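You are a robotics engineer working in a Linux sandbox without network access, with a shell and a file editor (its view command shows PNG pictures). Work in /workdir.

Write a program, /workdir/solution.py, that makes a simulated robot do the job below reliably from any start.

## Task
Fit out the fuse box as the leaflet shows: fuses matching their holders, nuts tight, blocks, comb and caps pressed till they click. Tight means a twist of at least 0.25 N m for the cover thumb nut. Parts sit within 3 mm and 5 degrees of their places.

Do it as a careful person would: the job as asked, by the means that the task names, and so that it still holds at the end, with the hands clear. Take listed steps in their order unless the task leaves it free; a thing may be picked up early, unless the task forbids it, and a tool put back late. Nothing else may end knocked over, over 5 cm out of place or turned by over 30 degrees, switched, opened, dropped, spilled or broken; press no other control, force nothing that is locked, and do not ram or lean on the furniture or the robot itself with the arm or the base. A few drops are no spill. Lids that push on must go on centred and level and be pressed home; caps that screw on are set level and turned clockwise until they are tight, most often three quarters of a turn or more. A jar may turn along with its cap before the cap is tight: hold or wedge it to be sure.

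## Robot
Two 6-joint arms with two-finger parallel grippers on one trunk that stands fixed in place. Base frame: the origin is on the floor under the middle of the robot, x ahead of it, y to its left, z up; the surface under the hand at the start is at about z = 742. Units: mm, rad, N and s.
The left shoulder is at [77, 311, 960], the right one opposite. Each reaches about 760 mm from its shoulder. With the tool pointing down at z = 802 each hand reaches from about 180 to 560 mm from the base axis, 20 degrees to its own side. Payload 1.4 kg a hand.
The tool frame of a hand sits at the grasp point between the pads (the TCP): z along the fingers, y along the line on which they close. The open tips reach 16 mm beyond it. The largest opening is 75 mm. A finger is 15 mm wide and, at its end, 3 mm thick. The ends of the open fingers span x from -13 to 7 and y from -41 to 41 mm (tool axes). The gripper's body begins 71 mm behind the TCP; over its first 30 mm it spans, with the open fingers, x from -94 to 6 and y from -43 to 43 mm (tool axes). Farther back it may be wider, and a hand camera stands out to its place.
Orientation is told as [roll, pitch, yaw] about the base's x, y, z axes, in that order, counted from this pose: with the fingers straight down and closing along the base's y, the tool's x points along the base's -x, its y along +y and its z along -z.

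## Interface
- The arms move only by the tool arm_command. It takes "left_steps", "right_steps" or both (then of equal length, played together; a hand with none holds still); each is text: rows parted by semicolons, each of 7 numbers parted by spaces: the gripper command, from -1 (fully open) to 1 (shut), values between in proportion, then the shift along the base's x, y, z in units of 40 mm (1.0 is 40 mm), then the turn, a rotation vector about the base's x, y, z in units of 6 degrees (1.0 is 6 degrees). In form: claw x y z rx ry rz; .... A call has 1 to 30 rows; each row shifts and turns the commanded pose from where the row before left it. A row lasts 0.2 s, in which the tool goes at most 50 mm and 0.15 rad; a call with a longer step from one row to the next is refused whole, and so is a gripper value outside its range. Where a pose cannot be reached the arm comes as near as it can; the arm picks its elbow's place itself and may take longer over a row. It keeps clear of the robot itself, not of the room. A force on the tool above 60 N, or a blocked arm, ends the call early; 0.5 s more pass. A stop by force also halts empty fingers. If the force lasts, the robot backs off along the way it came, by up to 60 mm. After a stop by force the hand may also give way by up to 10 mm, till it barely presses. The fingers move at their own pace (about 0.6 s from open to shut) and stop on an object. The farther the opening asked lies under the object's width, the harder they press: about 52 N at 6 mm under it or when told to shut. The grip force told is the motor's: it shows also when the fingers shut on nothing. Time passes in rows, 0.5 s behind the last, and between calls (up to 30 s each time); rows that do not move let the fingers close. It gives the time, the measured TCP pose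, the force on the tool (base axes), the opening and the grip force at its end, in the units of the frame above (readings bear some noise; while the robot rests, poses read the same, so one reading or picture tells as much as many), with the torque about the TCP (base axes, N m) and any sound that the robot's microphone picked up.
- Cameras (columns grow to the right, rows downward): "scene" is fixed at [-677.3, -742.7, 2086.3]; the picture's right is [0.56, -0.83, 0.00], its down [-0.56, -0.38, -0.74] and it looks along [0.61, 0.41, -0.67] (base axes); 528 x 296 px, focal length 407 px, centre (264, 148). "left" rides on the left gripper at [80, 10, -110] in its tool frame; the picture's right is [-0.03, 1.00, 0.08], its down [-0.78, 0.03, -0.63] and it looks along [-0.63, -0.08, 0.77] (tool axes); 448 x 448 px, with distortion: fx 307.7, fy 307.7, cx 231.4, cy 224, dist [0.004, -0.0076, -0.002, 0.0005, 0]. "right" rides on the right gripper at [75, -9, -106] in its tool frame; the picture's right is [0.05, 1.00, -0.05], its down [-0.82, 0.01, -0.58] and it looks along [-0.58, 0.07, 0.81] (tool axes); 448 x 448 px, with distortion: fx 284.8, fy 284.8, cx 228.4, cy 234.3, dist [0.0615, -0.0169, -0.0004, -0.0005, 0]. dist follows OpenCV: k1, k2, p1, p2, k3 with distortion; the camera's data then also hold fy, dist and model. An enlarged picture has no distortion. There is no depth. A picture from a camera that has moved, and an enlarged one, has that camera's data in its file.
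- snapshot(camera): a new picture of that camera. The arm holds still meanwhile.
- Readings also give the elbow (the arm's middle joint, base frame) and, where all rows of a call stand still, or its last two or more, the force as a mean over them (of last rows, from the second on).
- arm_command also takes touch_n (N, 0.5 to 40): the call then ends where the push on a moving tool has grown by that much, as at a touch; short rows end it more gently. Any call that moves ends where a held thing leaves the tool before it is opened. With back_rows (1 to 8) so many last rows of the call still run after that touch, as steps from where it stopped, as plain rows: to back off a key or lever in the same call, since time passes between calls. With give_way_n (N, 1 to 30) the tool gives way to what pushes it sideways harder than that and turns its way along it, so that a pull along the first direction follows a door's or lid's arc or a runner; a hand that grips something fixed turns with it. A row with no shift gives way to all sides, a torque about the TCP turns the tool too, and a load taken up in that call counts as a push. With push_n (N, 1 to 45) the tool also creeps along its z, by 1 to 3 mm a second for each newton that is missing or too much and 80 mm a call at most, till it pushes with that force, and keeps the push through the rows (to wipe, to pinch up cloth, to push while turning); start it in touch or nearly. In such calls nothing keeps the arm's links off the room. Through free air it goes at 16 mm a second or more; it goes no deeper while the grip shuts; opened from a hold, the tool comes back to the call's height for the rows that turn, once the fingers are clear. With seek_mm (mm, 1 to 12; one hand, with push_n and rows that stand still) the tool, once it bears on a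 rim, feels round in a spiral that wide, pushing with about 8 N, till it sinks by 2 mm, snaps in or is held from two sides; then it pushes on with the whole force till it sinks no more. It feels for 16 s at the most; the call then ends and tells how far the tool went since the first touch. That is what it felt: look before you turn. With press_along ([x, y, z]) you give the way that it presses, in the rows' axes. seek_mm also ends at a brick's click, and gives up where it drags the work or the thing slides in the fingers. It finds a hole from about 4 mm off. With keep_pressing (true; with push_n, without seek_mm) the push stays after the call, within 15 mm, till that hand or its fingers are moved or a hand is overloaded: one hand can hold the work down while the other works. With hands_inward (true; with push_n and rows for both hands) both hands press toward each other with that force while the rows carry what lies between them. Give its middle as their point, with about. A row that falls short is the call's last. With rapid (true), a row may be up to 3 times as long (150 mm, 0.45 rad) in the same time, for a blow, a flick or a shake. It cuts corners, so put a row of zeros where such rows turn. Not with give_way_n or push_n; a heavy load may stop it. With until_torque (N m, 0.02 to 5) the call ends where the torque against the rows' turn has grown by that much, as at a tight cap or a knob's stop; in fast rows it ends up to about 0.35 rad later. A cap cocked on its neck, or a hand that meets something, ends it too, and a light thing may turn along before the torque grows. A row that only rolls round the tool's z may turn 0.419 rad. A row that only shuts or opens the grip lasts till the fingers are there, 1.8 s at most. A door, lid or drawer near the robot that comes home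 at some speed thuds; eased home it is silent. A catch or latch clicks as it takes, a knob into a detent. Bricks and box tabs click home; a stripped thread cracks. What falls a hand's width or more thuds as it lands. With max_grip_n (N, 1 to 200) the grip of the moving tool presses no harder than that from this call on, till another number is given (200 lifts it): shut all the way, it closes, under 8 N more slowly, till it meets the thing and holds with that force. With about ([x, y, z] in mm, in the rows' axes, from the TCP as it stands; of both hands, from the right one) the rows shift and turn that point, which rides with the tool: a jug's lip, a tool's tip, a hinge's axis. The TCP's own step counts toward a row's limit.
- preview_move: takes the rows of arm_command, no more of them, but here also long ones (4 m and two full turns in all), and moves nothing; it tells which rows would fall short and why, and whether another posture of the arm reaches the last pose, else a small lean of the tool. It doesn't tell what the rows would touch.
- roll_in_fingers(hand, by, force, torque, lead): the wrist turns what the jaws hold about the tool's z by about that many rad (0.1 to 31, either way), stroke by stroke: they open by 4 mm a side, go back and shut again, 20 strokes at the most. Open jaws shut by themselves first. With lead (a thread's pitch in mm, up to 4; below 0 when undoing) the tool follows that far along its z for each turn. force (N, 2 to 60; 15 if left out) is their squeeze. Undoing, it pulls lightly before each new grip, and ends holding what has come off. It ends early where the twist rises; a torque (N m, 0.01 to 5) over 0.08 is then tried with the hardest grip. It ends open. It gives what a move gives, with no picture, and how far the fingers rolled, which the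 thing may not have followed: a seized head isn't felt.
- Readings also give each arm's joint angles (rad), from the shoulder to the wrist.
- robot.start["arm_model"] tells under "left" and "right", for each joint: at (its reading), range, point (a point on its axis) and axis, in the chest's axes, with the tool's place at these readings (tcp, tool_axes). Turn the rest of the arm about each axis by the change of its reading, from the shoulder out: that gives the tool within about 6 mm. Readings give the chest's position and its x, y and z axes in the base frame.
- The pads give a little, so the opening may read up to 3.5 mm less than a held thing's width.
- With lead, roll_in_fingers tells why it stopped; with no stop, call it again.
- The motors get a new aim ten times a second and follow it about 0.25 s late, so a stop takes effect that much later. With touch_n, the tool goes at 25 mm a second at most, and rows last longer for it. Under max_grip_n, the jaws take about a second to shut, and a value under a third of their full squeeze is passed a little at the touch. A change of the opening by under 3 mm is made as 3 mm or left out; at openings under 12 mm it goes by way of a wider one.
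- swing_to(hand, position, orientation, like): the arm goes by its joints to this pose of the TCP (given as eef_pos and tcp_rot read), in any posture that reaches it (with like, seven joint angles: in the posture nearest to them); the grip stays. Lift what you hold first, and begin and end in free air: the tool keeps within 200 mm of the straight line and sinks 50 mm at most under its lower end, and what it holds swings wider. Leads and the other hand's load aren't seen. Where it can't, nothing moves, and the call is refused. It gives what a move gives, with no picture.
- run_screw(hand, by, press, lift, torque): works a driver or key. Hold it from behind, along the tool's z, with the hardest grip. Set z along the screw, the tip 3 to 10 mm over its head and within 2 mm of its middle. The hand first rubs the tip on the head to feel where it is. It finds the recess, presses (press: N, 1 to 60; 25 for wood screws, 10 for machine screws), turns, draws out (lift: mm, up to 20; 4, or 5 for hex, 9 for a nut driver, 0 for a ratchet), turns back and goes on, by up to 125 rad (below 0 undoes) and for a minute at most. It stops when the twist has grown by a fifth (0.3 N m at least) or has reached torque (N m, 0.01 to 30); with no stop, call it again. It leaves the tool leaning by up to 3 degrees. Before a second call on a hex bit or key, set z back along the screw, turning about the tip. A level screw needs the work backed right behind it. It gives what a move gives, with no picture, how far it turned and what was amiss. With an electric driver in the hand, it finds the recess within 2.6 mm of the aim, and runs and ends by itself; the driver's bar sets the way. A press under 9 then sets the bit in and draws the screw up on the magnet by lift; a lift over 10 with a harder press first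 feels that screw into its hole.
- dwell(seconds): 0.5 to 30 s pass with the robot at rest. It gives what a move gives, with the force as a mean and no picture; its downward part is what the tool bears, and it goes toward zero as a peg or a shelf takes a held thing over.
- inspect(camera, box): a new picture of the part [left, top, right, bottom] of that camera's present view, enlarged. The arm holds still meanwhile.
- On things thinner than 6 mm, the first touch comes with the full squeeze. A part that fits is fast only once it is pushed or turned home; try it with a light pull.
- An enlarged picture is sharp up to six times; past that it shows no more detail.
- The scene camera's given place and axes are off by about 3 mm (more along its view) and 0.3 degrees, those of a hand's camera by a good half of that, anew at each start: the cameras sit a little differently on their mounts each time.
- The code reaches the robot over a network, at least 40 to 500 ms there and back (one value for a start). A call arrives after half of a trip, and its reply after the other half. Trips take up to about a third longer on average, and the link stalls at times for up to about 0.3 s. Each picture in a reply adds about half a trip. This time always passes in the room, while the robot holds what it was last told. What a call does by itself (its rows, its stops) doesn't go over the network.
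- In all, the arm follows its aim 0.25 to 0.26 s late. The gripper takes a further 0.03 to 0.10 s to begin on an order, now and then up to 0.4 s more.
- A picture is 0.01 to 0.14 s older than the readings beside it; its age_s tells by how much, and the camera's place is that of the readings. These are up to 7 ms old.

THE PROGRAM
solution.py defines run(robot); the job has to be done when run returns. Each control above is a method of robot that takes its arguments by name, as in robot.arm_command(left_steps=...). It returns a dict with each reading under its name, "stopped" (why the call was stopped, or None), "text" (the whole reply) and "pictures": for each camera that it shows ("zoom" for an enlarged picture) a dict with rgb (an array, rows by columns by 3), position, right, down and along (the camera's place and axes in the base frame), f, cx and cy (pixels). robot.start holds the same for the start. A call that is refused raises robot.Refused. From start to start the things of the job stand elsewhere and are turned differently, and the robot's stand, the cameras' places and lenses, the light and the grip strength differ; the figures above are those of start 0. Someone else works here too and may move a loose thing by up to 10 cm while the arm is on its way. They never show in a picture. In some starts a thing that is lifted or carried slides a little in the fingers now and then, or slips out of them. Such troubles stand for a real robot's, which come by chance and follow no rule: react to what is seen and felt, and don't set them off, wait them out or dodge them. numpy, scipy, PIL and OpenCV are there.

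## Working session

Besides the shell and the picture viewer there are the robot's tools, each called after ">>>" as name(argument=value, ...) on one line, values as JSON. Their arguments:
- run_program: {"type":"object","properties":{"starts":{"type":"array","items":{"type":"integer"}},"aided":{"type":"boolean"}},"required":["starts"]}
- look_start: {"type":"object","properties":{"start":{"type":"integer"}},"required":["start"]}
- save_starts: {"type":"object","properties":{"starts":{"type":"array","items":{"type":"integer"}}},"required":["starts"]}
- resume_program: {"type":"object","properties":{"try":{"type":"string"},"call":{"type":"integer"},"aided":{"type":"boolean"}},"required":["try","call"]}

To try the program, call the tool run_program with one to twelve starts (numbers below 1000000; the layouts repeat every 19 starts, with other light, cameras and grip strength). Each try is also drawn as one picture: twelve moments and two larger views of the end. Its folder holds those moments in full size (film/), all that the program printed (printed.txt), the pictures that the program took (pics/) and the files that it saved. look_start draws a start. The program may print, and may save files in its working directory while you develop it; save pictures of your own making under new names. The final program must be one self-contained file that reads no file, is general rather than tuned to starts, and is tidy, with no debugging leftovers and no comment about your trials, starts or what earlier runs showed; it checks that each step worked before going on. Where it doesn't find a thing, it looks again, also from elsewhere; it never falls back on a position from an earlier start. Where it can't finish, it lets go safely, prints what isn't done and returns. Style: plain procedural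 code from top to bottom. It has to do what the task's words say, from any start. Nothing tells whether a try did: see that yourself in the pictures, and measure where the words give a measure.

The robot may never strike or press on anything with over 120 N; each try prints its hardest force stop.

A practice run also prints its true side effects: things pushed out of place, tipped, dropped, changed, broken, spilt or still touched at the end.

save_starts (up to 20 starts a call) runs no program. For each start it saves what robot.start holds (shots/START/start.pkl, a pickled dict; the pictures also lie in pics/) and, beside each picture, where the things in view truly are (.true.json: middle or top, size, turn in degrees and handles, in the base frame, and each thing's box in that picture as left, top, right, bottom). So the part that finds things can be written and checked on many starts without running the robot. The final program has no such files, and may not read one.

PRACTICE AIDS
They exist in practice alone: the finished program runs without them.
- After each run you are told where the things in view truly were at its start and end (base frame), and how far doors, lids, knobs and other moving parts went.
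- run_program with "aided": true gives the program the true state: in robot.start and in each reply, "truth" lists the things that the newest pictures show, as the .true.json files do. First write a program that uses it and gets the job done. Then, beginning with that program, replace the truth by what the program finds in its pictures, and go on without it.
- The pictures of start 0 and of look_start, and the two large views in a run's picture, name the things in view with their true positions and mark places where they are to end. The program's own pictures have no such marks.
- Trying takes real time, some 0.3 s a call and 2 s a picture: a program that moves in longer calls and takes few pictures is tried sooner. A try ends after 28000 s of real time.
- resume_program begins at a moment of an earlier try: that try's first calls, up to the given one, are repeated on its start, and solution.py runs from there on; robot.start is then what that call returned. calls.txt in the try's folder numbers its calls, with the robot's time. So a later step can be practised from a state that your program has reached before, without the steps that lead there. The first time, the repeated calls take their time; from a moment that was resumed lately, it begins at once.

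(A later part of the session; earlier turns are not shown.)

```bash
cd /workdir && cat src/l_job.py src/i_plan.py
```

```text
# ---------------------------------------------------------------------------
# The job
# ---------------------------------------------------------------------------
WORK_X = 450


def steps_of(world):
    """The parts in the leaflet's order, each with its seat."""
    def parts(kind):
        return sorted((t for t in world.things if t.kind == kind), key=lambda t: (*world.box.colour, None).index(t.colour))

    slots = (1, 2, 3, 4)
    places = {"isolator": (0,), "holder": slots, "comb": (0,), "cover": (0,), "nut": (-1, 1), "fuse": slots, "cap": slots}
    return [(thing, seat_of(world, thing, place)) for kind in places for thing, place in zip(parts(kind), places[kind])]


def loose_parts(world):
    """The parts that lie about, the nearest first."""
    return sorted((t for t, _ in steps_of(world) if t.seat is None and t.T is not None), key=lambda t: t.T[0, 3])


def find_lost(world):
    for lost in (t for t in world.things if t.T is None):
        search(world, lost.last_seen)


def next_leg(world, thing, seat):
    """The next leg to the seat if there is a way to it, or else to a handy place: by a sure grip, or failing that by a slanted one."""
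    if seat is not None and (thing.kind not in BLOCKS or thing.ends_known or thing.T[2, 2] > 0.5):
        leg = leg_to_seat(world, thing, seat)
        if leg.cost < np.inf:
            return leg
    leg = leg_aside(world, thing, grips_of(thing.kind, thing.size))
    return leg if leg.cost < np.inf else leg_aside(world, thing, slanted_grips(thing))


def is_far(places):
    """Whether a grip that misses a flat thing at these places could push it out of reach."""
    return np.min([length((places - arm_base(hand))[..., :2]) for hand in HANDS], 0) > 680


def draw_nearer(world, thing, least):
    """Slide a part at least this much nearer: to where it is easier to grip, or as far as a straight move goes that way.
    Returns False if no hand can."""
    maps, outline = surroundings(world, thing), apply(thing.T, outline_points(thing))
    moves = np.array(list(itertools.product(range(-200, 1, 20), range(-200, 201, 20), [0])))
    room = headroom(maps[EASY], outline + 3 * EZ + np.linspace(moves / 12, moves, 12)[:, :, None])
    moves, straight = moves[room[-1] > 0], (room.min(0) > 0)[room[-1] > 0]
    flat = Record(**{**vars(thing), "T": laid_flat(world, thing, thing.T)})
    to_go = 30 * np.min([grip_costs(world, thing, shift([0 * EX, *moves]) @ flat.T, grips, maps)[1:].min((1, 2), initial=30)
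                         for grips in (grips_of(thing.kind, thing.size), slanted_grips(flat))], 0)
    to_go, apart = to_go + 300 * is_far(centre_of(thing) + moves), length(moves[:, None] - moves)
    for _ in range(30):
        to_go = np.where(apart < 30, to_go + apart, np.inf).min(1, initial=np.inf)
    costs = np.where(straight & moves.any(1) & (moves[:, 0] <= -least), to_go + 0.5 * length(moves), np.inf)
    for off_centre, move in itertools.product((0, 0.7, -0.7), moves[np.argsort(costs)[:min(20, np.isfinite(costs).sum())]]):
        across = np.cross(unit(move), EZ)
        depth, breadth = ((centre_of(thing) - outline) @ np.transpose([unit(move), across])).max(0)
        middle = np.append(centre_of(thing)[:2], world.table_z + 4) + off_centre * breadth * across
        points = middle - np.outer(spaced(-depth if off_centre else 4, depth + 14, 4), unit(move))
        arm, start = drag_start(world, thing, move, points, 0)
        if arm:
            log(thing, 'DRAG', move, arm.hand, start[:3, 2], apply(start, 14 * EZ) - centre_of(thing))
            drag(world, arm, start, move + 6 * unit(move), 0, 2 * (np.ptp(outline[:, 2]) < 30))
            thing.T, thing.last_seen = None, centre_of(thing) + move
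            return True
    return False


def free_up(world, thing):
    """Take away a part that is in the hand's way, or else slide the thing itself."""
    others = {t.number: t for t in loose_parts(world) if t is not thing}
    leg = next_leg(Record(**{**vars(world), "things": [t for t in world.things if t.number not in others]}), thing, None)
    q = joints_for(leg.arm, leg.start @ leg.grip)[0]
    for other in others.values() if leg.cost < np.inf else ():
        if clearance(leg.arm, q, leg.width + 7, height_maps(0, [(solids_of(other), other.T)])) < 0:
            if next_leg(world, other, None).cost < np.inf:
                return deliver(world, other, None)
    if not draw_nearer(world, thing, 0):
        raise Trouble(f"no hand reaches the {name_of(thing)}")


def deliver(world, thing, seat):
    """Bring a part to its seat or, without one, to a handy place."""
    for legs in range(15):
        checkpoint(world)  # dev
        find_lost(world)
        thing.last_seen = centre_of(thing)
        leg = next_leg(world, thing, seat)
        log(thing, 'LEG', leg.arm.hand, leg.cost, 'table' if leg.end is not None else 'hand' if leg.taken else 'seat', math.acos(min(1, -(leg.start @ leg.grip)[2, 2])) / DEG, leg.width, thing.last_seen[:2])
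        if leg.cost == np.inf:
            free_up(world, thing)
        elif thing.kind == "comb" and legs < 5 and is_far(thing.last_seen) and draw_nearer(world, thing, 20):
            continue
        elif not pick_up(world, thing, leg):
            continue
        elif length(difference(leg.grip, leg.arm.grasp)[:2]) > 12 * DEG:
            put_aside(world, leg.arm)
        elif leg.end is None:
            if leg.taken:
                hand_over(world, leg.arm, leg.taken)
            return mount(world, other_arm(world, leg.arm) if leg.taken else leg.arm, leg.seat)
        else:
            put_down(world, leg.arm, leg.end)
        if seat is None and leg.cost < np.inf:
            return search(world, thing.last_seen)
    raise Trouble(f"the {name_of(thing)} could not be brought to its seat")


def slide_box(world, goal, tolerance):
    """Draw the box nearer by its front wall, or push it back by its board, till it stands level with the goal."""
    box = world.box
    for tries_left in range(6, -1, -1):
        way = apply(inverse(box.T), goal)[1]
        if abs(way) < tolerance:
            return
        points = spaced((0, -51, 28), (0, -33, 28), 4) if way < 0 else spaced((0, -102, 7), (0, -110, 7), 2)
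        move = (way + 4 * np.sign(way)) * box.T[:3, 1]
        arm, start = drag_start(world, box, move, apply(box.T, box.size * points), FULL_OPENING)
        log(box, 'SLIDE', way, arm and (arm.hand, start[:3, 2]))
        if arm is None or not tries_left:
            raise Trouble("the box could not be slid to its place")
        drag(world, arm, start, move, FULL_OPENING, 0)
        note_box(world, box.T @ shift(way * EY))
        find_box(world)


def make_room(world, home):
    """Draw the box to where the hands reach all its seats, and fetch the parts that it will bar once it is built up."""
    if any(t.seat is not None for t in world.things): return  # dev
    pull = max(home[0, 3] - WORK_X, 0) / home[0, 1]
    half = world.size * np.array([125, 90]) + 12
    world.reserved = [([cuboid(half[0], (-half[1] - pull, half[1]), (0, 100), "black")], home)]
    lane = height_maps(0, world.reserved)[TIGHT]
    find_lost(world)
    for thing in loose_parts(world):
        if pull > 15 and headroom(lane, apply(thing.T, outline_points(thing))) < 0 and apply(inverse(home), centre_of(thing))[1] < 0:
            deliver(world, thing, None)
    slide_box(world, apply(home, -pull * EY), 15)
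    built = [(solids_of(thing), world.box.T @ seat) for thing, seat in steps_of(world)]
    for thing in loose_parts(world):
        if pick_costs(world, thing, grips_of(thing.kind, thing.size), built)[1].min() > 4:
            deliver(world, thing, None)


def fit_part(world, thing, seat):
    """Fit a part; if an earlier try left it at its seat, see first whether that will do."""
    centre = centre_of(thing, world.box.T @ seat)
    if length(thing.last_seen - centre) < 50:
        arm = nearest_arm(world, centre)
        look_from(world, arm, [centre], (-0.6, 0.5 * SIDE[arm.hand], 1), 220, thing)
        if secure(world, arm, thing, seat):
            return
    deliver(world, thing, seat)


def clear_hand(world, arm):
    """Bring a hand up and back from wherever it was stopped, and put down what it still holds."""
    take_in(world, world.robot.dwell(seconds=1))
    if arm.held and arm.gap < 2.5:
        arm.held.T, arm.held = None, None
    if clearance(arm, arm.q, arm.gap, surroundings(world, arm.held), HAND_BALL, load=load_of(arm)) < 5:
        for _ in range(2):
            play(world, arm, [arm.q], 0.3)
        if not arm.held or arm.held.fast:
            let_go(world, arm, 6)
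        withdraw(world, arm, 30)
    if arm.held:
        put_aside(world, arm)
    park(world, arm)


def clear_hands(world):
    """The higher hand goes first. Both get a second turn, as one may have been in the other's way."""
    for arm in 2 * sorted(world.arms, key=lambda arm: (bool(arm.held), -tool_pose(arm)[2, 3])):
        with suppress(Trouble, world.robot.Refused):
            clear_hand(world, arm)
    world.seating = None


def persist(world, step, *arguments):
    """Try a step till it works; after trouble the hands come clear and look at the box anew."""
    for attempt in itertools.count():
        try:
            if attempt:
                clear_hands(world)
                if any(arm.held for arm in world.arms):
                    raise Trouble("a hand is not free")
                find_box(world)
            return step(world, *arguments)
        except (Trouble, ValueError, world.robot.Refused) as trouble:
            if attempt == 9:
                raise
            log_trouble(trouble)
            print("Trying again:", trouble)


def do_job(world):
    home = world.box.T
    home = world.home = getattr(world, "home", home)  # dev
    persist(world, make_room, home)
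    for thing, seat in steps_of(world):
        if thing.seat is not None: continue  # dev
        persist(world, fit_part, thing, seat)
    checkpoint(world)  # dev
    persist(world, slide_box, home[:3, 3], 30)


def run(robot):
    world = new_world(robot)
    try:
        try:
            survey(world, 0)
        except Trouble as trouble:
            log_trouble(trouble)
            print("Looking again:", trouble)
            survey(world, 1)
        checkpoint(world)  # dev
        do_job(world)
        print("The fuse box is fitted out.")
    except (Trouble, ValueError, robot.Refused) as trouble:
        log_trouble(trouble)
        print("Stopped:", trouble)
        print("Not fitted:", ", ".join(name_of(t) for t in world.things if t.kind in STRAIGHT and t.seat is None) or "nothing")
    clear_hands(world)


# ---------------------------------------------------------------------------
# Planning: which hand takes a part, by which grip, and where it is put down or handed over on the way
# ---------------------------------------------------------------------------
BLOCK_Z = 24.5
# With the elbow bent less than this (rad), the readings tell the hand's place only roughly
STRETCHED = 0.95
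HANDY_PLACES, REGRIP_PLACES = ((360, 380), (360, -380), (500, 480), (500, -480)), ((330, 0), (380, 300), (380, -300))
# How far a part goes straight down onto its seat, and how far the hand may lean there (degrees)
STRAIGHT = {"isolator": 21, "holder": 21, "comb": 12, "cover": 21, "nut": 18, "fuse": 28, "cap": 18}
MOST_LEAN = {"isolator": 32, "holder": 32, "comb": 42, "cover": 52, "nut": 42, "fuse": 52, "cap": 42}


def seat_of(world, thing, place):
    """The pose in the box's frame of a part in this slot (from the isolator's, which is 0) or on this side."""
    x = SLOT_EDGES[place:place + 2].mean() if thing.kind != "nut" else STUD_X * place
    return shift(world.size * np.array({
        "comb": (4.1, TERMINAL_Y, BLOCK_Z + SHOULDER_Z - 8.6), "cover": (0, 0, RIM_Z), "nut": (x, 0, RIM_Z + COVER_Z),
        "fuse": (x, 0, BLOCK_Z + SHOULDER_Z), "cap": (x, 0, BLOCK_Z + NOSE_Z)}.get(thing.kind, (x, 0, BLOCK_Z))))


def grip_table(rows):
    return Record(T=np.reshape([row[0] for row in rows], (-1, 4, 4)), width=np.array([row[1] for row in rows]),
                  cost=np.array([row[2] for row in rows]))


def pinch_poses(point, axis):
    """The tool's poses all round that close along this axis with the pads on this point."""
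    z = rot(axis, np.arange(0, 360, 5) * DEG) @ np.roll(axis, 1)
    return np.concatenate([pose(np.stack([np.cross(y, z), y + 0 * z, z], -1), point - PAD_Z * z) for y in (axis, -axis)])


def low_poses(point, axis, up):
    """Pinches of a thin thing that touches the table at this point: however they lean, the fingers end just over the table."""
    T = pinch_poses(point, axis)
    T = T[T[:, :3, 2] @ up < -0.7]
    return shift(np.outer(1.8 - ((apply(T, gripper_balls(0)[0]) - point) @ up).min(1), up)) @ T


def bar_grips(size):
    """Grips on the bar of a comb that lies on its side, with one finger midway between two pins."""
    grips = []
    for x, up in itertools.product((np.mean(COMB_PINS[:2]), np.mean(COMB_PINS[3:])), (EY, -EY)):
        for T in low_poses(size * ((x, 0, 11.55) - 5 * up), EZ, up):
            T = shift(spaced(-8 * EX, 8 * EX, 0.5)) @ T
            across, _, along = apply(inverse(T), size * np.outer(COMB_PINS, EX)).T
            room = np.max([along - 16, across - 7, 0.62 * (finger_back(along) - across)], 0).min(0) - 2 * size
            if room.max() > 1.5:
                grips.append((T[room.argmax()], 5.9 * size, 1 + 12 / room.max() ** 2))
    return grips


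@functools.lru_cache(None)
def grips_of(kind, size):
    """The ways to hold a kind of thing: the tool's pose in the thing's frame, the width held, and a cost.
    Only those that cost less than 1 serve for seating it."""
    half = 17.8 if kind == "isolator" else 10.8
    pinches = {
        "cover": [((x, -45.85, 40), EY, 14.9, abs(x) / 50) for x in (0, -25, 25)]
                 + [((x, 0, 27), EX, 39.2, 12) for x in (-82.4, 82.4)] + [((0, 42.45, 27), EY, 39.2, 6)],
        "comb": [((0, y, 21.5), EX, 24, abs(y) / 3) for y in (0, -3.5, 3.5)] + [((0, 0, 22.5), EY, 9.6, 0)],
        "fuse": [((x, 0, 33), EY, 10, abs(x) / 7) for x in (0, -3.5, 3.5)],
        "cap": [((0, 0, 14), EY, 18.8, 0)] + [((x, 0, z), EY, 18.8, 1) for x in (-2, 2) for z in (7, 16)],
        "nut": [((0, 0, z), EY, 24.6, cost) for z, cost in ((11, 0), (13.5, 1), (2.5, 1))],
    }.get(kind, [((x, 0, 44), EY, 44, abs(x) / 20) for x in (0, -4, 4)]
          + [((0, y, z), EX, 2 * half, 1) for y, z in ((0, 40), (-30, 18), (30, 18))]
          + [((0, y, 14.9), EZ, SHOULDER_Z, 1) for y in (-35, 35)])
    grips = [(T, size * width, cost) for point, axis, width, cost in pinches for T in pinch_poses(size * np.array(point), axis)]
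    if kind == "fuse":
        grips += [(T, 10 * size, 1) for T in low_poses(size * np.array([5, 0, 31]), EY, -EX)]
    return grip_table(grips + (bar_grips(size) if kind == "comb" else []))


def alike_poses(thing, T):
    """Groups of poses that a round thing's symmetry makes the same as T; those in a group differ only in heading."""
    if thing.kind not in ROUND:
        return [T[None]]
    end_over_end = shift(2 * middle_of(solids_of(thing)) * EZ) @ spin(EY, math.pi)
    if abs(T[2, 2]) > 0.5:
        return [T @ spin(EZ, np.arange(0, 360, 15) * DEG)]
    return [T[None], (T @ end_over_end)[None]][:1 + (thing.kind == "fuse")]


def slanted_grips(thing):
    """Grips with one finger lower than the other, which need a wider opening. They take a thing that is propped up
    or lies too far off for other grips, but serve only to bring it to a better place."""
    grips, found = grips_of(thing.kind, thing.size), []
    if np.abs(thing.T[2, :3]).max() < math.cos(7 * DEG):
        widths = grips.width + 5 * np.round(8 * np.abs((thing.T @ grips.T)[:, 2, 1]))
        return Record(T=grips.T, width=np.minimum(widths, FULL_OPENING - 7), cost=grips.cost + 5)
    levels = corners_at(thing, thing.T)[:, 2]
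    for T, width in zip(thing.T @ grips.T, grips.width):
        for slant in np.array([-35, -25, -15, 15, 25, 35]) * DEG if T[2, 2] < -0.55 else ():
            slanted = T @ shift(14 * EZ) @ spin(EX, slant) @ shift(-14 * EZ)
            across = round(width + 0.5 * np.ptp(levels) * abs(slant))
            lower, upper = np.sort(apply(slanted, gripper_balls(across + 7)[0][:12])[:, 2].reshape(2, -1).min(1))
            if 1.3 + (across + 7 + width) / 2 * abs(slanted[2, 1]) < 0.65 * np.ptp(levels):
                slanted[2, 3] += max(levels.min() + 1.3 - lower, levels.max() - np.clip(0.45 * np.ptp(levels), 9, 17) - upper)
                found.append((inverse(thing.T) @ slanted, across, 3 + 8 * abs(slant)))
    return grip_table(found)


def grip_costs(world, thing, poses, grips, maps, straight=12, spare=7):
    """What each grip of each arm costs (endless if it can't be had) at poses that differ only in heading and place."""
    costs = np.full((len(poses), 2, len(grips.T)), np.inf)
    alone = height_maps(world.table_z, [] if any(arm.held for arm in world.arms) else [(solids_of(thing), poses[0])])
    lean = np.arccos(-(poses[0] @ grips.T)[:, 2, 2].clip(-1, 1))
    for (k, arm), width in itertools.product(enumerate(world.arms), np.unique(grips.width[lean < 70 * DEG])):
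        which = np.flatnonzero((lean < 70 * DEG) & (grips.width == width))
        tips, body = (apply(poses[0] @ grips.T[which], balls) for balls in hand_balls(arm, width + 7))
        which = which[(headroom(alone[TIGHT], tips) > 0) & (headroom(alone[HAND_BALL], body) > 0)]
        rows, columns = np.nonzero(arm_joints(arm.hand, poses[:, None] @ grips.T[which])[1] > -0.1)
        if len(rows):
            q, room = joints_for(arm, poses[rows] @ grips.T[which[columns]])
            room = np.minimum(room, arm_joints(arm.hand, shift(straight * EZ) @ arm_chain(arm.hand, q)[0])[1])
            cost = strain(room) + 30 * np.maximum(STRETCHED - q[:, 2], 0) ** 2
            cramped = (clearance(arm, q, width + 12, maps, EASY) < 1) & (cost < np.inf)
            if cramped.any():
                cost[cramped] += np.where(clearance(arm, q[cramped], width + spare, maps) < 0, np.inf, 0.5)
            pads = apply(poses[rows] @ grips.T[which[columns]], gripper_balls(round(width - 3))[0])
            cost += headroom(maps[EASY], pads) < -0.5
            costs[rows, k, which[columns]] = np.where(headroom(maps[TIGHT], pads) < -0.5, np.inf, cost)
    return costs + 0.8 * lean ** 2 + 0.3 * grips.cost


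def seat_costs(world, thing, seat):
    """The poses on a seat, and the costs of the grips there."""
    poses, grips = alike_poses(thing, world.box.T @ seat)[0], grips_of(thing.kind, thing.size)
    costs = grip_costs(world, thing, poses, grips, surroundings(world, thing), STRAIGHT[thing.kind] + 5, 3)
    lean = np.arccos(-grips.T[:, 2, 2].clip(-1, 1)) / (MOST_LEAN[thing.kind] * DEG)
    return poses, costs + np.where((lean < 1) & (grips.cost < 1), 1.5 * lean ** 2, np.inf)


def free_spots(world, thing, maps, wishes):
    """For each wished place, a spot on the table near it that has room for the thing and the fingers."""
    room = 10 * ndimage.distance_transform_edt(maps[HAND_BALL][::10, ::10] < 10 * (world.table_z + HAND_BALL + 2))
    room -= length(np.ptp(corners_of(solids_of(thing))[:, :2], axis=0)) / 2
    places = MAP_CORNER + 10 * np.stack(np.indices(room.shape)[::-1], -1)
    scores = [np.where(room > 0, np.minimum(room, 45), -1e4) - 0.2 * length(places - wish) for wish in wishes]
    return [(*places.reshape(-1, 2)[score.argmax()], world.table_z) for score in scores]


def rests_of(world, thing, may_turn=True):
    """How the thing can be put down: as it lies or, with a sure grip, nearer to upright.
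    Caps and nuts are too low for a full quarter turn, so they are let go a little tilted."""
    solids, rests = solids_of(thing), [shift(-np.append(centre_of(thing)[:2], world.table_z)) @ laid_flat(world, thing, thing.T)]
    for rest in resting_poses(thing.kind, solids) if may_turn else ():
        if rest[2, 2] > rests[0][2, 2] + 0.5:
            rests += [set_on_level(solids, spin(EY, tilt * DEG) @ rest) for tilt in ((-10, 10) if thing.kind in ("cap", "nut") else (0,))]
    return rests


def stations(world, thing, rests, grips, maps, wishes):
    """Poses in which the thing can be put down near these places, and the costs of the grips there."""
    places = shift(free_spots(world, thing, maps, wishes))[:, None] @ spin(EZ, np.arange(0, 360, 20) * DEG)
    groups = [places.reshape(-1, 4, 4) @ rest for rest in rests]
    poses, costs = np.concatenate(groups), np.concatenate([grip_costs(world, thing, g, grips, maps, 25) for g in groups])
    return poses, costs + 0.02 * np.maximum(poses[:, 0, 3, None, None] - 420, 0)


def handovers(world, grips, to_go):
    """For each grip of each arm: the cost onward if the other hand takes the thing over, in what pose and by which grip."""
    turns = np.array(list(itertools.product(range(0, 360, 20), (-35, 0, 35), range(-90, 91, 30)))) * DEG
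    poses = pose(Rotation.from_euler("ZYX", turns).as_matrix(), (380, 0, world.table_z + 190))
    T = poses[:, None] @ grips.T
    efforts = [np.where((T[..., 2, 2] < -0.25) & (SIDE[hand] * apply(T, WRIST_IN_TOOL)[..., 1] > 70),
                        strain(arm_joints(hand, np.stack([T, T @ shift(-50 * EZ)]))[1].min(0) - 0.15), np.inf) for hand in HANDS]
    costs, meetings = np.full(to_go.shape, np.inf), {}
    for k, (giver, taker) in enumerate((world.arms, world.arms[::-1])):
        for taken in np.argsort(to_go[1 - k])[:min(12, np.isfinite(to_go[1 - k]).sum())]:
            clouds = [cKDTree(apply(grips.T[taken], balls)) for balls in hand_balls(taker, grips.width[taken] + 14)]
            both = efforts[k] + efforts[1 - k][:, taken, None] + to_go[1 - k, taken] + 2
            for given in np.flatnonzero(both.min(0) < costs[k]):
                room = min(cloud.query(apply(grips.T[given], balls))[0].min() - radius - other_radius
                           for balls, radius in zip(hand_balls(giver, grips.width[given] + 10), (2, HAND_BALL))
                           for cloud, other_radius in zip(clouds, (2, HAND_BALL)))
                if room > 1 and both[:, given].min() + 6 / room < costs[k, given]:
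                    costs[k, given] = both[:, given].min() + 6 / room
                    meetings[k, given] = poses[both[:, given].argmin()], taken
    return costs, meetings


def way_out(world, thing):
    """How far a part must come straight up from where it is, and how little wider than it the fingers may open."""
    return (12, 7) if on_table(world, thing, thing.T) else (STRAIGHT[thing.kind] + 5, 4)


def pick_costs(world, thing, grips, also=()):
    """The poses that the thing may be taken to have, and the costs of the grips; those like earlier ones cost more."""
    maps, groups = surroundings(world, thing, also), alike_poses(thing, thing.T)
    costs = np.concatenate([grip_costs(world, thing, g, grips, maps, *way_out(world, thing)) for g in groups])
    for tried in thing.grips_tried:
        costs += 0.5 * ((grips.T[:, :3, :3] * tried[:3, :3]).sum((1, 2)) > 2.9)
    return np.concatenate(groups), costs


def best_leg(world, grips, starts, picks, to_go):
    """The start of the cheapest way: its pose, arm and grip."""
    start, k, grip = np.unravel_index((picks + to_go).argmin(), picks.shape)
    return Record(start=starts[start], arm=world.arms[k], index=(k, grip), grip=grips.T[grip], width=grips.width[grip],
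                  cost=(picks + to_go).min(), end=None, taken=None)


def leg_to_seat(world, thing, seat):
    """The next leg of a part's way: to its seat, to the other hand, or to a place on the table to be gripped anew."""
    grips = grips_of(thing.kind, thing.size)
    (starts, picks), (seats, mounts) = pick_costs(world, thing, grips), seat_costs(world, thing, seat)
    finish = mounts.min(0)
    leg = best_leg(world, grips, starts, picks, finish)
    if leg.cost > 2.5 + picks.min():
        places, puts = stations(world, thing, rests_of(world, thing), grips, surroundings(world, thing), REGRIP_PLACES)
        handed, meetings = handovers(world, grips, finish) if thing.kind == "comb" else (finish, {})
        to_go = np.minimum(finish, handed)
        for _ in range(4):
            by_table = puts + (puts + to_go).min((1, 2), keepdims=True) + 1.5
            to_go = np.minimum(to_go, by_table.min(0))
        leg = best_leg(world, grips, starts, picks, to_go)
        if to_go[leg.index] < min(finish[leg.index], handed[leg.index]):
            leg.end = places[by_table[(..., *leg.index)].argmin()]
        elif to_go[leg.index] < finish[leg.index]:
            meeting, taken = meetings[leg.index]
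            leg.taken = Record(start=meeting, grip=grips.T[taken], width=grips.width[taken])
            leg.index = 1 - leg.index[0], taken
    leg.seat = inverse(world.box.T) @ seats[mounts[(..., *leg.index)].argmin()]
    return leg


def leg_aside(world, thing, grips):
    """A leg to a handy place on the table, where the thing should stand upright if that is easily done."""
    starts, picks = pick_costs(world, thing, grips)
    rests = rests_of(world, thing, grips is grips_of(thing.kind, thing.size))
    places, puts = stations(world, thing, rests, grips, surroundings(world, thing, world.reserved), HANDY_PLACES)
    puts += 2 * (places[:, 2, 2, None, None] < 0.5)
    leg = best_leg(world, grips, starts, picks, puts.min(0))
    leg.end = places[puts[(..., *leg.index)].argmin()]
    return leg
```

```bash
cd /workdir && cat src/j_hands.py src/f_move.py
```

```text
# ---------------------------------------------------------------------------
# Picking up, putting down, handing over and dragging
# ---------------------------------------------------------------------------
IN_HAND_SPREAD = (2, 3, 2, 2, 1, 2)


def way_up(world, arm, T, straight):
    """Poses from T up till the hand is clear. Past the straight part it tips outward, which keeps it within reach."""
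    heights = np.array([0, straight, *np.arange(straight + 15, 140, 15)])
    tipping = np.cross(unit((T[:3, 3] - arm_base(arm.hand)) * (1, 1, 0)), EZ)
    poses = pose(rot(tipping, np.maximum(heights - straight, 0) / 450) @ T[:3, :3], T[:3, 3] + np.outer(heights, EZ))
    q, room = joints_for(arm, poses)
    free = clearance(arm, q, max(arm.gap, arm.opening), surroundings(world, arm.held), HAND_BALL, load=load_of(arm)) > 5
    last = np.append(free & (heights > 35), True).argmax()
    return poses[(np.arange(len(poses)) <= last) & ((room > 0.01) | (heights == 0))]


def come_over(world, arm, T, straight=12):
    """Bring the hand over the pose T. Returns the way down, which ends the straight part above it."""
    park(world, other_arm(world, arm))
    way = way_up(world, arm, T, straight)[::-1]
    if len(way) < 2:
        raise Trouble(f"that is out of the {arm.hand} arm's reach")
    travel(world, arm, joints_for(arm, way[0])[0])
    settle(world, arm, way[0], 2)
    return way[:-1]


def withdraw(world, arm, straight=12):
    way = way_up(world, arm, tool_pose(arm), straight)[1:]
    if len(way):
        steer(world, arm, way, 0.35)


def close_on(world, arm, thing, grip, width):
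    set_opening(world, arm, 0, max_grip_n=25 if thing.kind == "fuse" else 200)
    log(thing, 'closed', arm.gap, width, difference(thing.T @ grip, tool_pose(arm)) / (DEG, DEG, DEG, 1, 1, 1))
    if not np.clip((0.7 - abs(tool_pose(arm)[2, 1])) * width, 2, max(width - 4.5, 2)) < arm.gap < width + 2.5:
        thing.ends_known = False
        raise Trouble(f"the fingers closed to {arm.gap:.1f} mm, not on the {name_of(thing)}")
    return nudged(grip, difference(thing.T @ grip, tool_pose(arm)) * (0, 1, 0, 1, 0, 1))


def let_go(world, arm, spare):
    arm.held = None
    set_opening(world, arm, arm.gap + 2 + spare)


def check_grip(world, arm):
    """See how the held thing sits in the fingers; it may have tipped or swung between them."""
    thing, solids, others = arm.held, solids_of(arm.held), bodies_of(world, arm.held)
    look, pads = [close_up(world, arm, corners_at(thing, thing.T), 15)], tool_pose(arm) @ shift(PAD_Z * EZ)
    best = fit_widely(look, solids, thing.T, others, IN_HAND_SPREAD, (6, 3, 1.5, 1), pads)
    for angle, axis in itertools.product((12, -12, 22, -22, 32, -32), (EX, EY)):
        if best.support < 0.55:
            swung = pads @ spin(axis, angle * DEG) @ inverse(pads) @ thing.T
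            fit = fit_edges(look, solids, swung, others, IN_HAND_SPREAD, (6, 3, 1.5, 1), pads)
            best = fit if fit.support > best.support + 0.1 else best
    log(thing, 'in hand', best.support, difference(arm.grasp, inverse(best.T) @ tool_pose(arm)) / (DEG, DEG, DEG, 1, 1, 1), draw=(look, solids, best.T))
    if best.support > 0.5:
        arm.grasp, thing.T = inverse(best.T) @ tool_pose(arm), best.T


def pick_up(world, thing, leg):
    """Take the thing from where it lies. Returns False if a last look shows that it lies otherwise than planned."""
    arm, maps, (straight, spare) = leg.arm, surroundings(world), way_out(world, thing)
    arm.opening = min(leg.width + 35, FULL_OPENING)
    thing.grips_tried.append(leg.grip)
    way = come_over(world, arm, leg.start @ leg.grip, straight)
    examine(world, arm, thing, leg.start)
    if thing.T is None or length(difference(leg.start, thing.T) * (60, 60, 60, 1, 1, 1)) > 8:
        return False
    q, way = joints_for(arm, thing.T @ leg.grip)[0], thing.T @ inverse(leg.start) @ way
    spare = max([spare] + [s for s in (12, 20) if clearance(arm, q, leg.width + s, maps, EASY) > 0])
    set_opening(world, arm, leg.width + spare)
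    steer(world, arm, way)
    settle(world, arm, way[-1], 1.2)
    if q[2] < STRETCHED + 0.3:
        look = [close_up(world, arm, corners_at(thing, thing.T), 15)]
        fit = fit_edges(look, solids_of(thing), thing.T, bodies_of(world, thing), (0.5, 0.5, 1, 4, 4, 2), (6, 3, 1.5, 1))
        log(thing, 'again', q[2], fit.support, centre_of(thing, fit.T) - centre_of(thing), draw=(look, solids_of(thing), fit.T))
        thing.T = fit.T if fit.support > 0.55 else thing.T
    settle(world, arm, thing.T @ leg.grip, 0.8, 4)
    arm.rest = rests_of(world, thing)[0]
    arm.grasp, arm.held = close_on(world, arm, thing, leg.grip, leg.width), thing
    withdraw(world, arm, straight)
    check_grip(world, arm)
    return True


def put_down(world, arm, place):
    thing = arm.held
    come_over(world, arm, place @ arm.grasp)
    check_grip(world, arm)
    T = place @ arm.grasp
    steer(world, arm, way_up(world, arm, T, 12)[:0:-1])
    settle(world, arm, shift(5 * EZ) @ T, 1.2)
    steer(world, arm, [shift(-2 * EZ) @ T], 0.1)
    let_go(world, arm, 10)
    thing.T = laid_flat(world, thing, thing.T)
    withdraw(world, arm)
    set_opening(world, arm, arm.gap + 25)
    examine(world, arm, thing, thing.T)
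    if thing.T is not None and thing.kind in BLOCKS and not thing.ends_known:
        confirm(world, thing, thing.T)


def put_aside(world, arm):
    """Put down what the hand holds, however it holds it: in a way that it can rest or, failing that, as it hangs.
    It is let go as low over the table as the fingers allow."""
    thing, k, maps = arm.held, HANDS.index(arm.hand), surroundings(world, arm.held, world.reserved)
    solids, grip = solids_of(thing), grip_table([(arm.grasp, arm.gap, 0)])
    resting = [arm.rest, *resting_poses(thing.kind, solids)]
    for rise in (0, 6, 14):
        places, puts = stations(world, thing, shift(rise * EZ) @ resting, grip, maps, HANDY_PLACES)
        if puts[:, k].min() < np.inf:
            return put_down(world, arm, places[puts[:, k].argmin()])
    spot = np.array(free_spots(world, thing, maps, HANDY_PLACES)[k])
    outward = (spot - arm_base(arm.hand)) * (1, 1, 0)
    tool = pose(rot(np.cross(unit(outward), EZ), max(length(outward) - 400, 0) / 300) @ TOOL_DOWN, spot)
    lowest = apply(tool, [*load_of(arm), *gripper_balls(FULL_OPENING)[0]])[:, 2].min()
    put_down(world, arm, shift((world.table_z + 3 - lowest) * EZ) @ tool @ inverse(arm.grasp))


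def hand_over(world, giver, leg):
    thing, taker = giver.held, other_arm(world, giver)
    travel(world, giver, joints_for(giver, leg.start @ giver.grasp)[0])
    check_grip(world, giver)
    taker.opening = leg.width + 14
    travel(world, taker, joints_for(taker, thing.T @ leg.grip @ shift(-40 * EZ))[0])
    looks = [close_up(world, arm, apply(thing.T, corners_of(solids_of(thing)))) for arm in (taker, giver)]
    fit = fit_edges(looks, solids_of(thing), thing.T, [], [3] * 6, (6, 3, 2))
    log(thing, 'offered', fit.support, difference(thing.T, fit.T) / (DEG, DEG, DEG, 1, 1, 1), draw=(looks, solids_of(thing), fit.T))
    thing.T = fit_edges(looks[:1], solids_of(thing), fit.T, [], [0.7] * 6, (2, 1)).T
    offset = inverse(tool_pose(giver)) @ thing.T
    giver.grasp = inverse(offset)
    for back, tolerance in ((18, 1.2), (0, 0.7)):
        settle(world, taker, thing.T @ leg.grip @ shift(-back * EZ), tolerance)
    taker.grasp = close_on(world, taker, thing, leg.grip, leg.width)
    taker.held, taker.rest = thing, np.eye(4)
    let_go(world, giver, 8)
    steer(world, giver, tool_pose(giver) @ shift(np.outer((-15, -30, -45), EZ)))
    park(world, giver)
    check_grip(world, taker)


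def drag_start(world, thing, move, points, opening):
    """An arm and its pose to slide the thing from: the fingertips hook behind it, as near to one of the points as they can."""
    step = 180 if opening else 15
    turns = np.array(list(itertools.product(range(0, 360, step), range(0, 71, 5), range(0, 360, step)))) * DEG
    frames = spin(EZ, math.atan2(move[1], move[0])) @ pose(Rotation.from_euler("ZYZ", turns).as_matrix() @ TOOL_DOWN)
    before, after, best = surroundings(world), surroundings(world, thing), (np.inf, None, None)
    alone = height_maps(0, [(solids_of(thing), thing.T)])[TIGHT]
    for point, arm in itertools.product(points, world.arms):
        T = shift(point) @ frames @ shift(-14 * EZ)
        T = T[arm_joints(arm.hand, T)[1] > -0.05]
        tips = apply(T, gripper_balls(opening)[0])
        rise = np.maximum(0.1 - headroom(before[TIGHT], tips), 0)
        hook = np.max([0.1 - headroom(alone, tips + far * unit(move)) for far in (4, 8, 12, 16)], 0) - rise
        if (hook > 3).any():
            T = shift(spaced(0 * move, move, 10)[:, None] + np.outer(rise[hook > 3], EZ)) @ T[hook > 3]
            q, room = joints_for(arm, T)
            free = (clearance(arm, q[0], opening, before) > -1) & (clearance(arm, q, opening, after).min(0) > 0)
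            costs = np.where(free, strain(room.min(0)) + 3 * T[0, :, 2, 2] + 0.3 * rise[hook > 3], np.inf)
            if costs.min() < best[0]:
                best = costs.min(), arm, T[0, costs.argmin()]
    return best[1:]


def drag(world, arm, start, move, opening, push):
    """Lead the fingertips along a move in steps, with a level force that grows for as long as they fall behind.
    It ends early if they ride up, before they can slip off under that force."""
    arm.opening, way, force, goal = opening, unit(move), -push * EZ, start
    steer(world, arm, come_over(world, arm, start))
    settle(world, arm, shift(4 * EZ) @ start, 1.2, 4)
    steer(world, arm, [start], 0.1, push)
    for _ in range(int(length(move) / 12) + 12):
        done, behind = (apply(a, PAD_Z * EZ) - apply(b, PAD_Z * EZ) for a, b in ((tool_pose(arm), start), (goal, tool_pose(arm))))
        force = np.maximum(force + 0.2 * behind * (1, 1, not push), (-np.inf, -np.inf, -4))
        log(None, 'dragged', done, force, arm.force)
        if done @ way > length(move) - 3 or done[2] > 8 or length(force) > 20:
            break
        goal = shift(min(done @ way + 12, length(move)) * way) @ start
        play(world, arm, [joints_for(arm, goal)[0] + arm.bias + spring_leads(arm, goal)[0] @ force], 0.2)
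    steer(world, arm, [shift(3 * EZ - 3 * way) @ tool_pose(arm)])
    withdraw(world, arm)


# ---------------------------------------------------------------------------
# Moving and looking
# ---------------------------------------------------------------------------
FULL_OPENING, PAD_Z = 75.0, 10.0


class Trouble(Exception):
    """A step did not work; the text says what was seen or felt."""


def listen(world, reply):
    """A click while a part is being seated tells that it is home, a pop that it has come off again."""
    if world.seating and world.seating.kind in CLICKING:
        clicked = "click" in reply["text"] or "snap" in reply["text"]
        world.seating.fast = (world.seating.fast or clicked) and "pop" not in reply["text"]


def take_in(world, reply):
    for arm in world.arms:
        arm.q = arm_joints(arm.hand, read_pose(reply, arm.hand))[0]
        arm.gap = reply[arm.hand + "_finger_gap"]
        arm.force = np.array(reply.get(arm.hand + "_mean force", reply[arm.hand + "_contact_force"]))
        arm.torque = np.array(reply[arm.hand + "_ft_torque"])
        if arm.held:
            arm.held.T = tool_pose(arm) @ inverse(arm.grasp)
            arm.held.last_seen = centre_of(arm.held)
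    log_reply(reply)
    listen(world, reply)


def other_arm(world, arm):
    return world.arms[arm is world.arms[0]]


def tool_pose(arm):
    return true_tool(arm.hand, arm.errors, arm.q)


def joint_path(hand, start, end, pace=1.0):
    """The joints after each row of an even move; pace 1 is as fast as rows may go."""
    poses = arm_chain(hand, np.linspace(start, end, 21))[0]
    steps = difference(poses[:-1], poses[1:])
    rows = 20 * max(length(steps[:, :3]).max() / 0.145, length(steps[:, 3:]).max() / 45) / pace
    return list(np.linspace(start, end, int(rows) + 2)[1:])


def play(world, arm, stops, pace=1.0, still=0, **options):
    """Command the arm through these joint settings, with the fingers told to go to arm.opening."""
    path = [arm.command]
    for q in stops:
        path += joint_path(arm.hand, path[-1], np.clip(q, JOINT_LOW + 0.005, JOINT_HIGH - 0.005), pace)
    path += path[-1:] * still
    for first in range(0, len(path) - 1, 30):
        part = np.array(path[first:first + 31])
        T = arm_chain(arm.hand, part)[0]
        rows = np.column_stack([np.full(len(T) - 1, 1 - 2 * arm.opening / FULL_OPENING), np.diff(T[:, :3, 3], axis=0) / 40,
                                rotvec(T[1:, :3, :3] @ T[:-1, :3, :3].swapaxes(1, 2)) / (6 * DEG)])
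        text = ";".join(" ".join(f"{value:.5f}" for value in row) for row in rows)
        reply = world.robot.arm_command(**{arm.hand + "_steps": text}, **options)
        take_in(world, reply)
        arm.command = part[-1]
        if reply["stopped"] or "out of reach" in reply["text"]:
            take_in(world, world.robot.dwell(seconds=1))
            arm.command, arm.bias = arm.q, 0.0
            raise Trouble(reply["stopped"] or "the arm did not get there")


def spring_leads(arm, T):
    """How far the joints' commands must run ahead per newton that the pads exert, and how far that turns the command."""
    _, points, axes = arm_chain(arm.hand, arm_joints(arm.hand, T)[0])
    leads = 1e-3 * np.cross(axes, apply(T, PAD_Z * EZ) - points) / JOINT_STIFFNESS[:, None]
    return leads, axes.T @ leads


def push_lead(arm, T, push):
    """The lead for a push down. It slants a little where the command would else turn so far that the arm counts as blocked."""
    leads, turns = spring_leads(arm, T)
    excess = max(push - 28 * DEG / length(turns[:, 2]), 0) * turns[:, 2]
    return leads @ np.append(np.linalg.pinv(turns[:, :2]) @ excess, -push)


def steer(world, arm, poses, pace=0.3, push=0.0, **options):
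    """Lead the tool through these poses. The command runs ahead by what the joints' friction holds back."""
    q, room = joints_for(arm, np.array(poses))
    if not len(room) or room.min() < 0:
        raise Trouble(f"that is out of the {arm.hand} arm's reach")
    lag = JOINT_LAG * np.clip(np.diff([arm.q, *q], axis=0) / 0.002, -1, 1)
    play(world, arm, q + arm.bias + ([push_lead(arm, T, push) for T in poses] if push else lag), pace, **options)


def settle(world, arm, T, tolerance, tries=6, point=PAD_Z * EZ):
    """Bring the tool to T in free air, till this point of it is no more than the tolerance off sideways."""
    goal = joints_for(arm, T)[0]
    for k in range(tries):
        off, command = apply(tool_pose(arm), point) - apply(T, point), arm.command + 0.8 * (goal - arm.q)
        if length(off * (1, 1, 0.4)) < tolerance and length(difference(tool_pose(arm), T)[:3]) < 0.02:
            break
        if k == 0 and np.abs(goal - arm.q).max() > 0.02:
            steer(world, arm, [T])
        elif length(difference(*arm_chain(arm.hand, np.array([arm.q, command]))[0])[3:]) < 20:
            play(world, arm, [command], 0.3)
        else:
            break
        lead = arm.command - arm.q
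        arm.bias = np.clip(arm.bias, lead - 1.4 * JOINT_LAG, lead + 1.4 * JOINT_LAG)
    world.settled.append((k, round(float(length(off * (1, 1, 0.4))), 1)))  # dev


def set_opening(world, arm, opening, **options):
    arm.opening = min(max(opening, 0.0), FULL_OPENING)
    play(world, arm, [], still=2, **options)


def hand_body(arm):
    """What a hand hides from the other hand's camera."""
    x, y, z = arm.mount[:3, 3]
    behind = [rod(-44, 0, 42, (-215, -100), "black", 0), cuboid((0, x + 25), (y - 20, y + 20), (z - 35, z + 15), "black", 0)]
    return gripper_shape(round(arm.gap)) + behind, tool_pose(arm)


def picture(world, arm, box=(0, 0, 448, 448)):
    reply = world.robot.inspect(camera=arm.hand, box=[int(v) for v in box])
    listen(world, reply)
    shot = reply["pictures"]["zoom"]
    camera, (solids, T) = true_camera(arm, arm.errors, arm.q), hand_body(other_arm(world, arm))
    riders = [(gripper_shape(round(arm.gap)), inverse(tool_pose(arm)) @ camera), (solids, inverse(T) @ camera)]
    return Record(image=cv2.GaussianBlur(shot["rgb"], (0, 0), 0.7), f=shot["f"], arm=arm, q=arm.q,
                  centre=np.array([shot["cx"], shot["cy"]]) - 0.5, camera=camera,
                  riders=[(solids, inverse(P)) for solids, P in riders if unit(inverse(P)[:3, 3])[2] > 0.5])


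def close_up(world, arm, points, margin=10):
    """An enlarged picture of these points, with a margin in mm."""
    seen = apply(inverse(true_camera(arm, arm.errors, arm.q)), points)
    at = project(arm.lens, seen).clip(0, 448)
    side = np.clip(np.ptp(at, axis=0).max() + 2 * margin * arm.lens.f / max(seen[:, 2].mean(), 50), 90, 448)
    corner = np.clip((at.min(0) + at.max(0) - side) / 2, 0, 448 - side).astype(int)
    return picture(world, arm, (*corner, *(corner + int(side))))


def new_world(robot):
    world = Record(robot=robot, arms=[], things=[], table_z=740.0, size=1.0, seating=None, unexplored=UNEXPLORED, reserved=[])
    for hand in HANDS:
        shot = robot.start["pictures"][hand]
        u, _, v = np.linalg.svd(np.stack([shot["right"], shot["down"], shot["along"]], 1))
        start = read_pose(robot.start, hand)
        world.arms.append(Record(
            hand=hand, errors=np.zeros(len(ERROR_SPREAD)), mount=inverse(start) @ pose(u @ v, shot["position"]),
            lens=Record(f=shot["f"], centre=np.array([shot["cx"], shot["cy"]])),
            command=arm_joints(hand, start)[0], bias=0.0, opening=FULL_OPENING, held=None))
    kit = ([("box", None), ("leaflet", None), ("cover", None), ("rack", None)] + [("holder", c) for c in COLOURS]
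           + [("isolator", None), ("comb", None)] + [("fuse", c) for c in COLOURS] + [("cap", None)] * 4 + [("nut", None)] * 2)
    world.things = [Record(kind=kind, colour=colour, size=1.0, T=None, ends_known=False, last_seen=np.zeros(3),
                           grips_tried=[], turns=0, fast=False, seat=None, number=k) for k, (kind, colour) in enumerate(kit)]
    world.box, world.leaflet = world.things[:2]
    world.settled = []  # dev
    take_in(world, robot.start)
    return world
```

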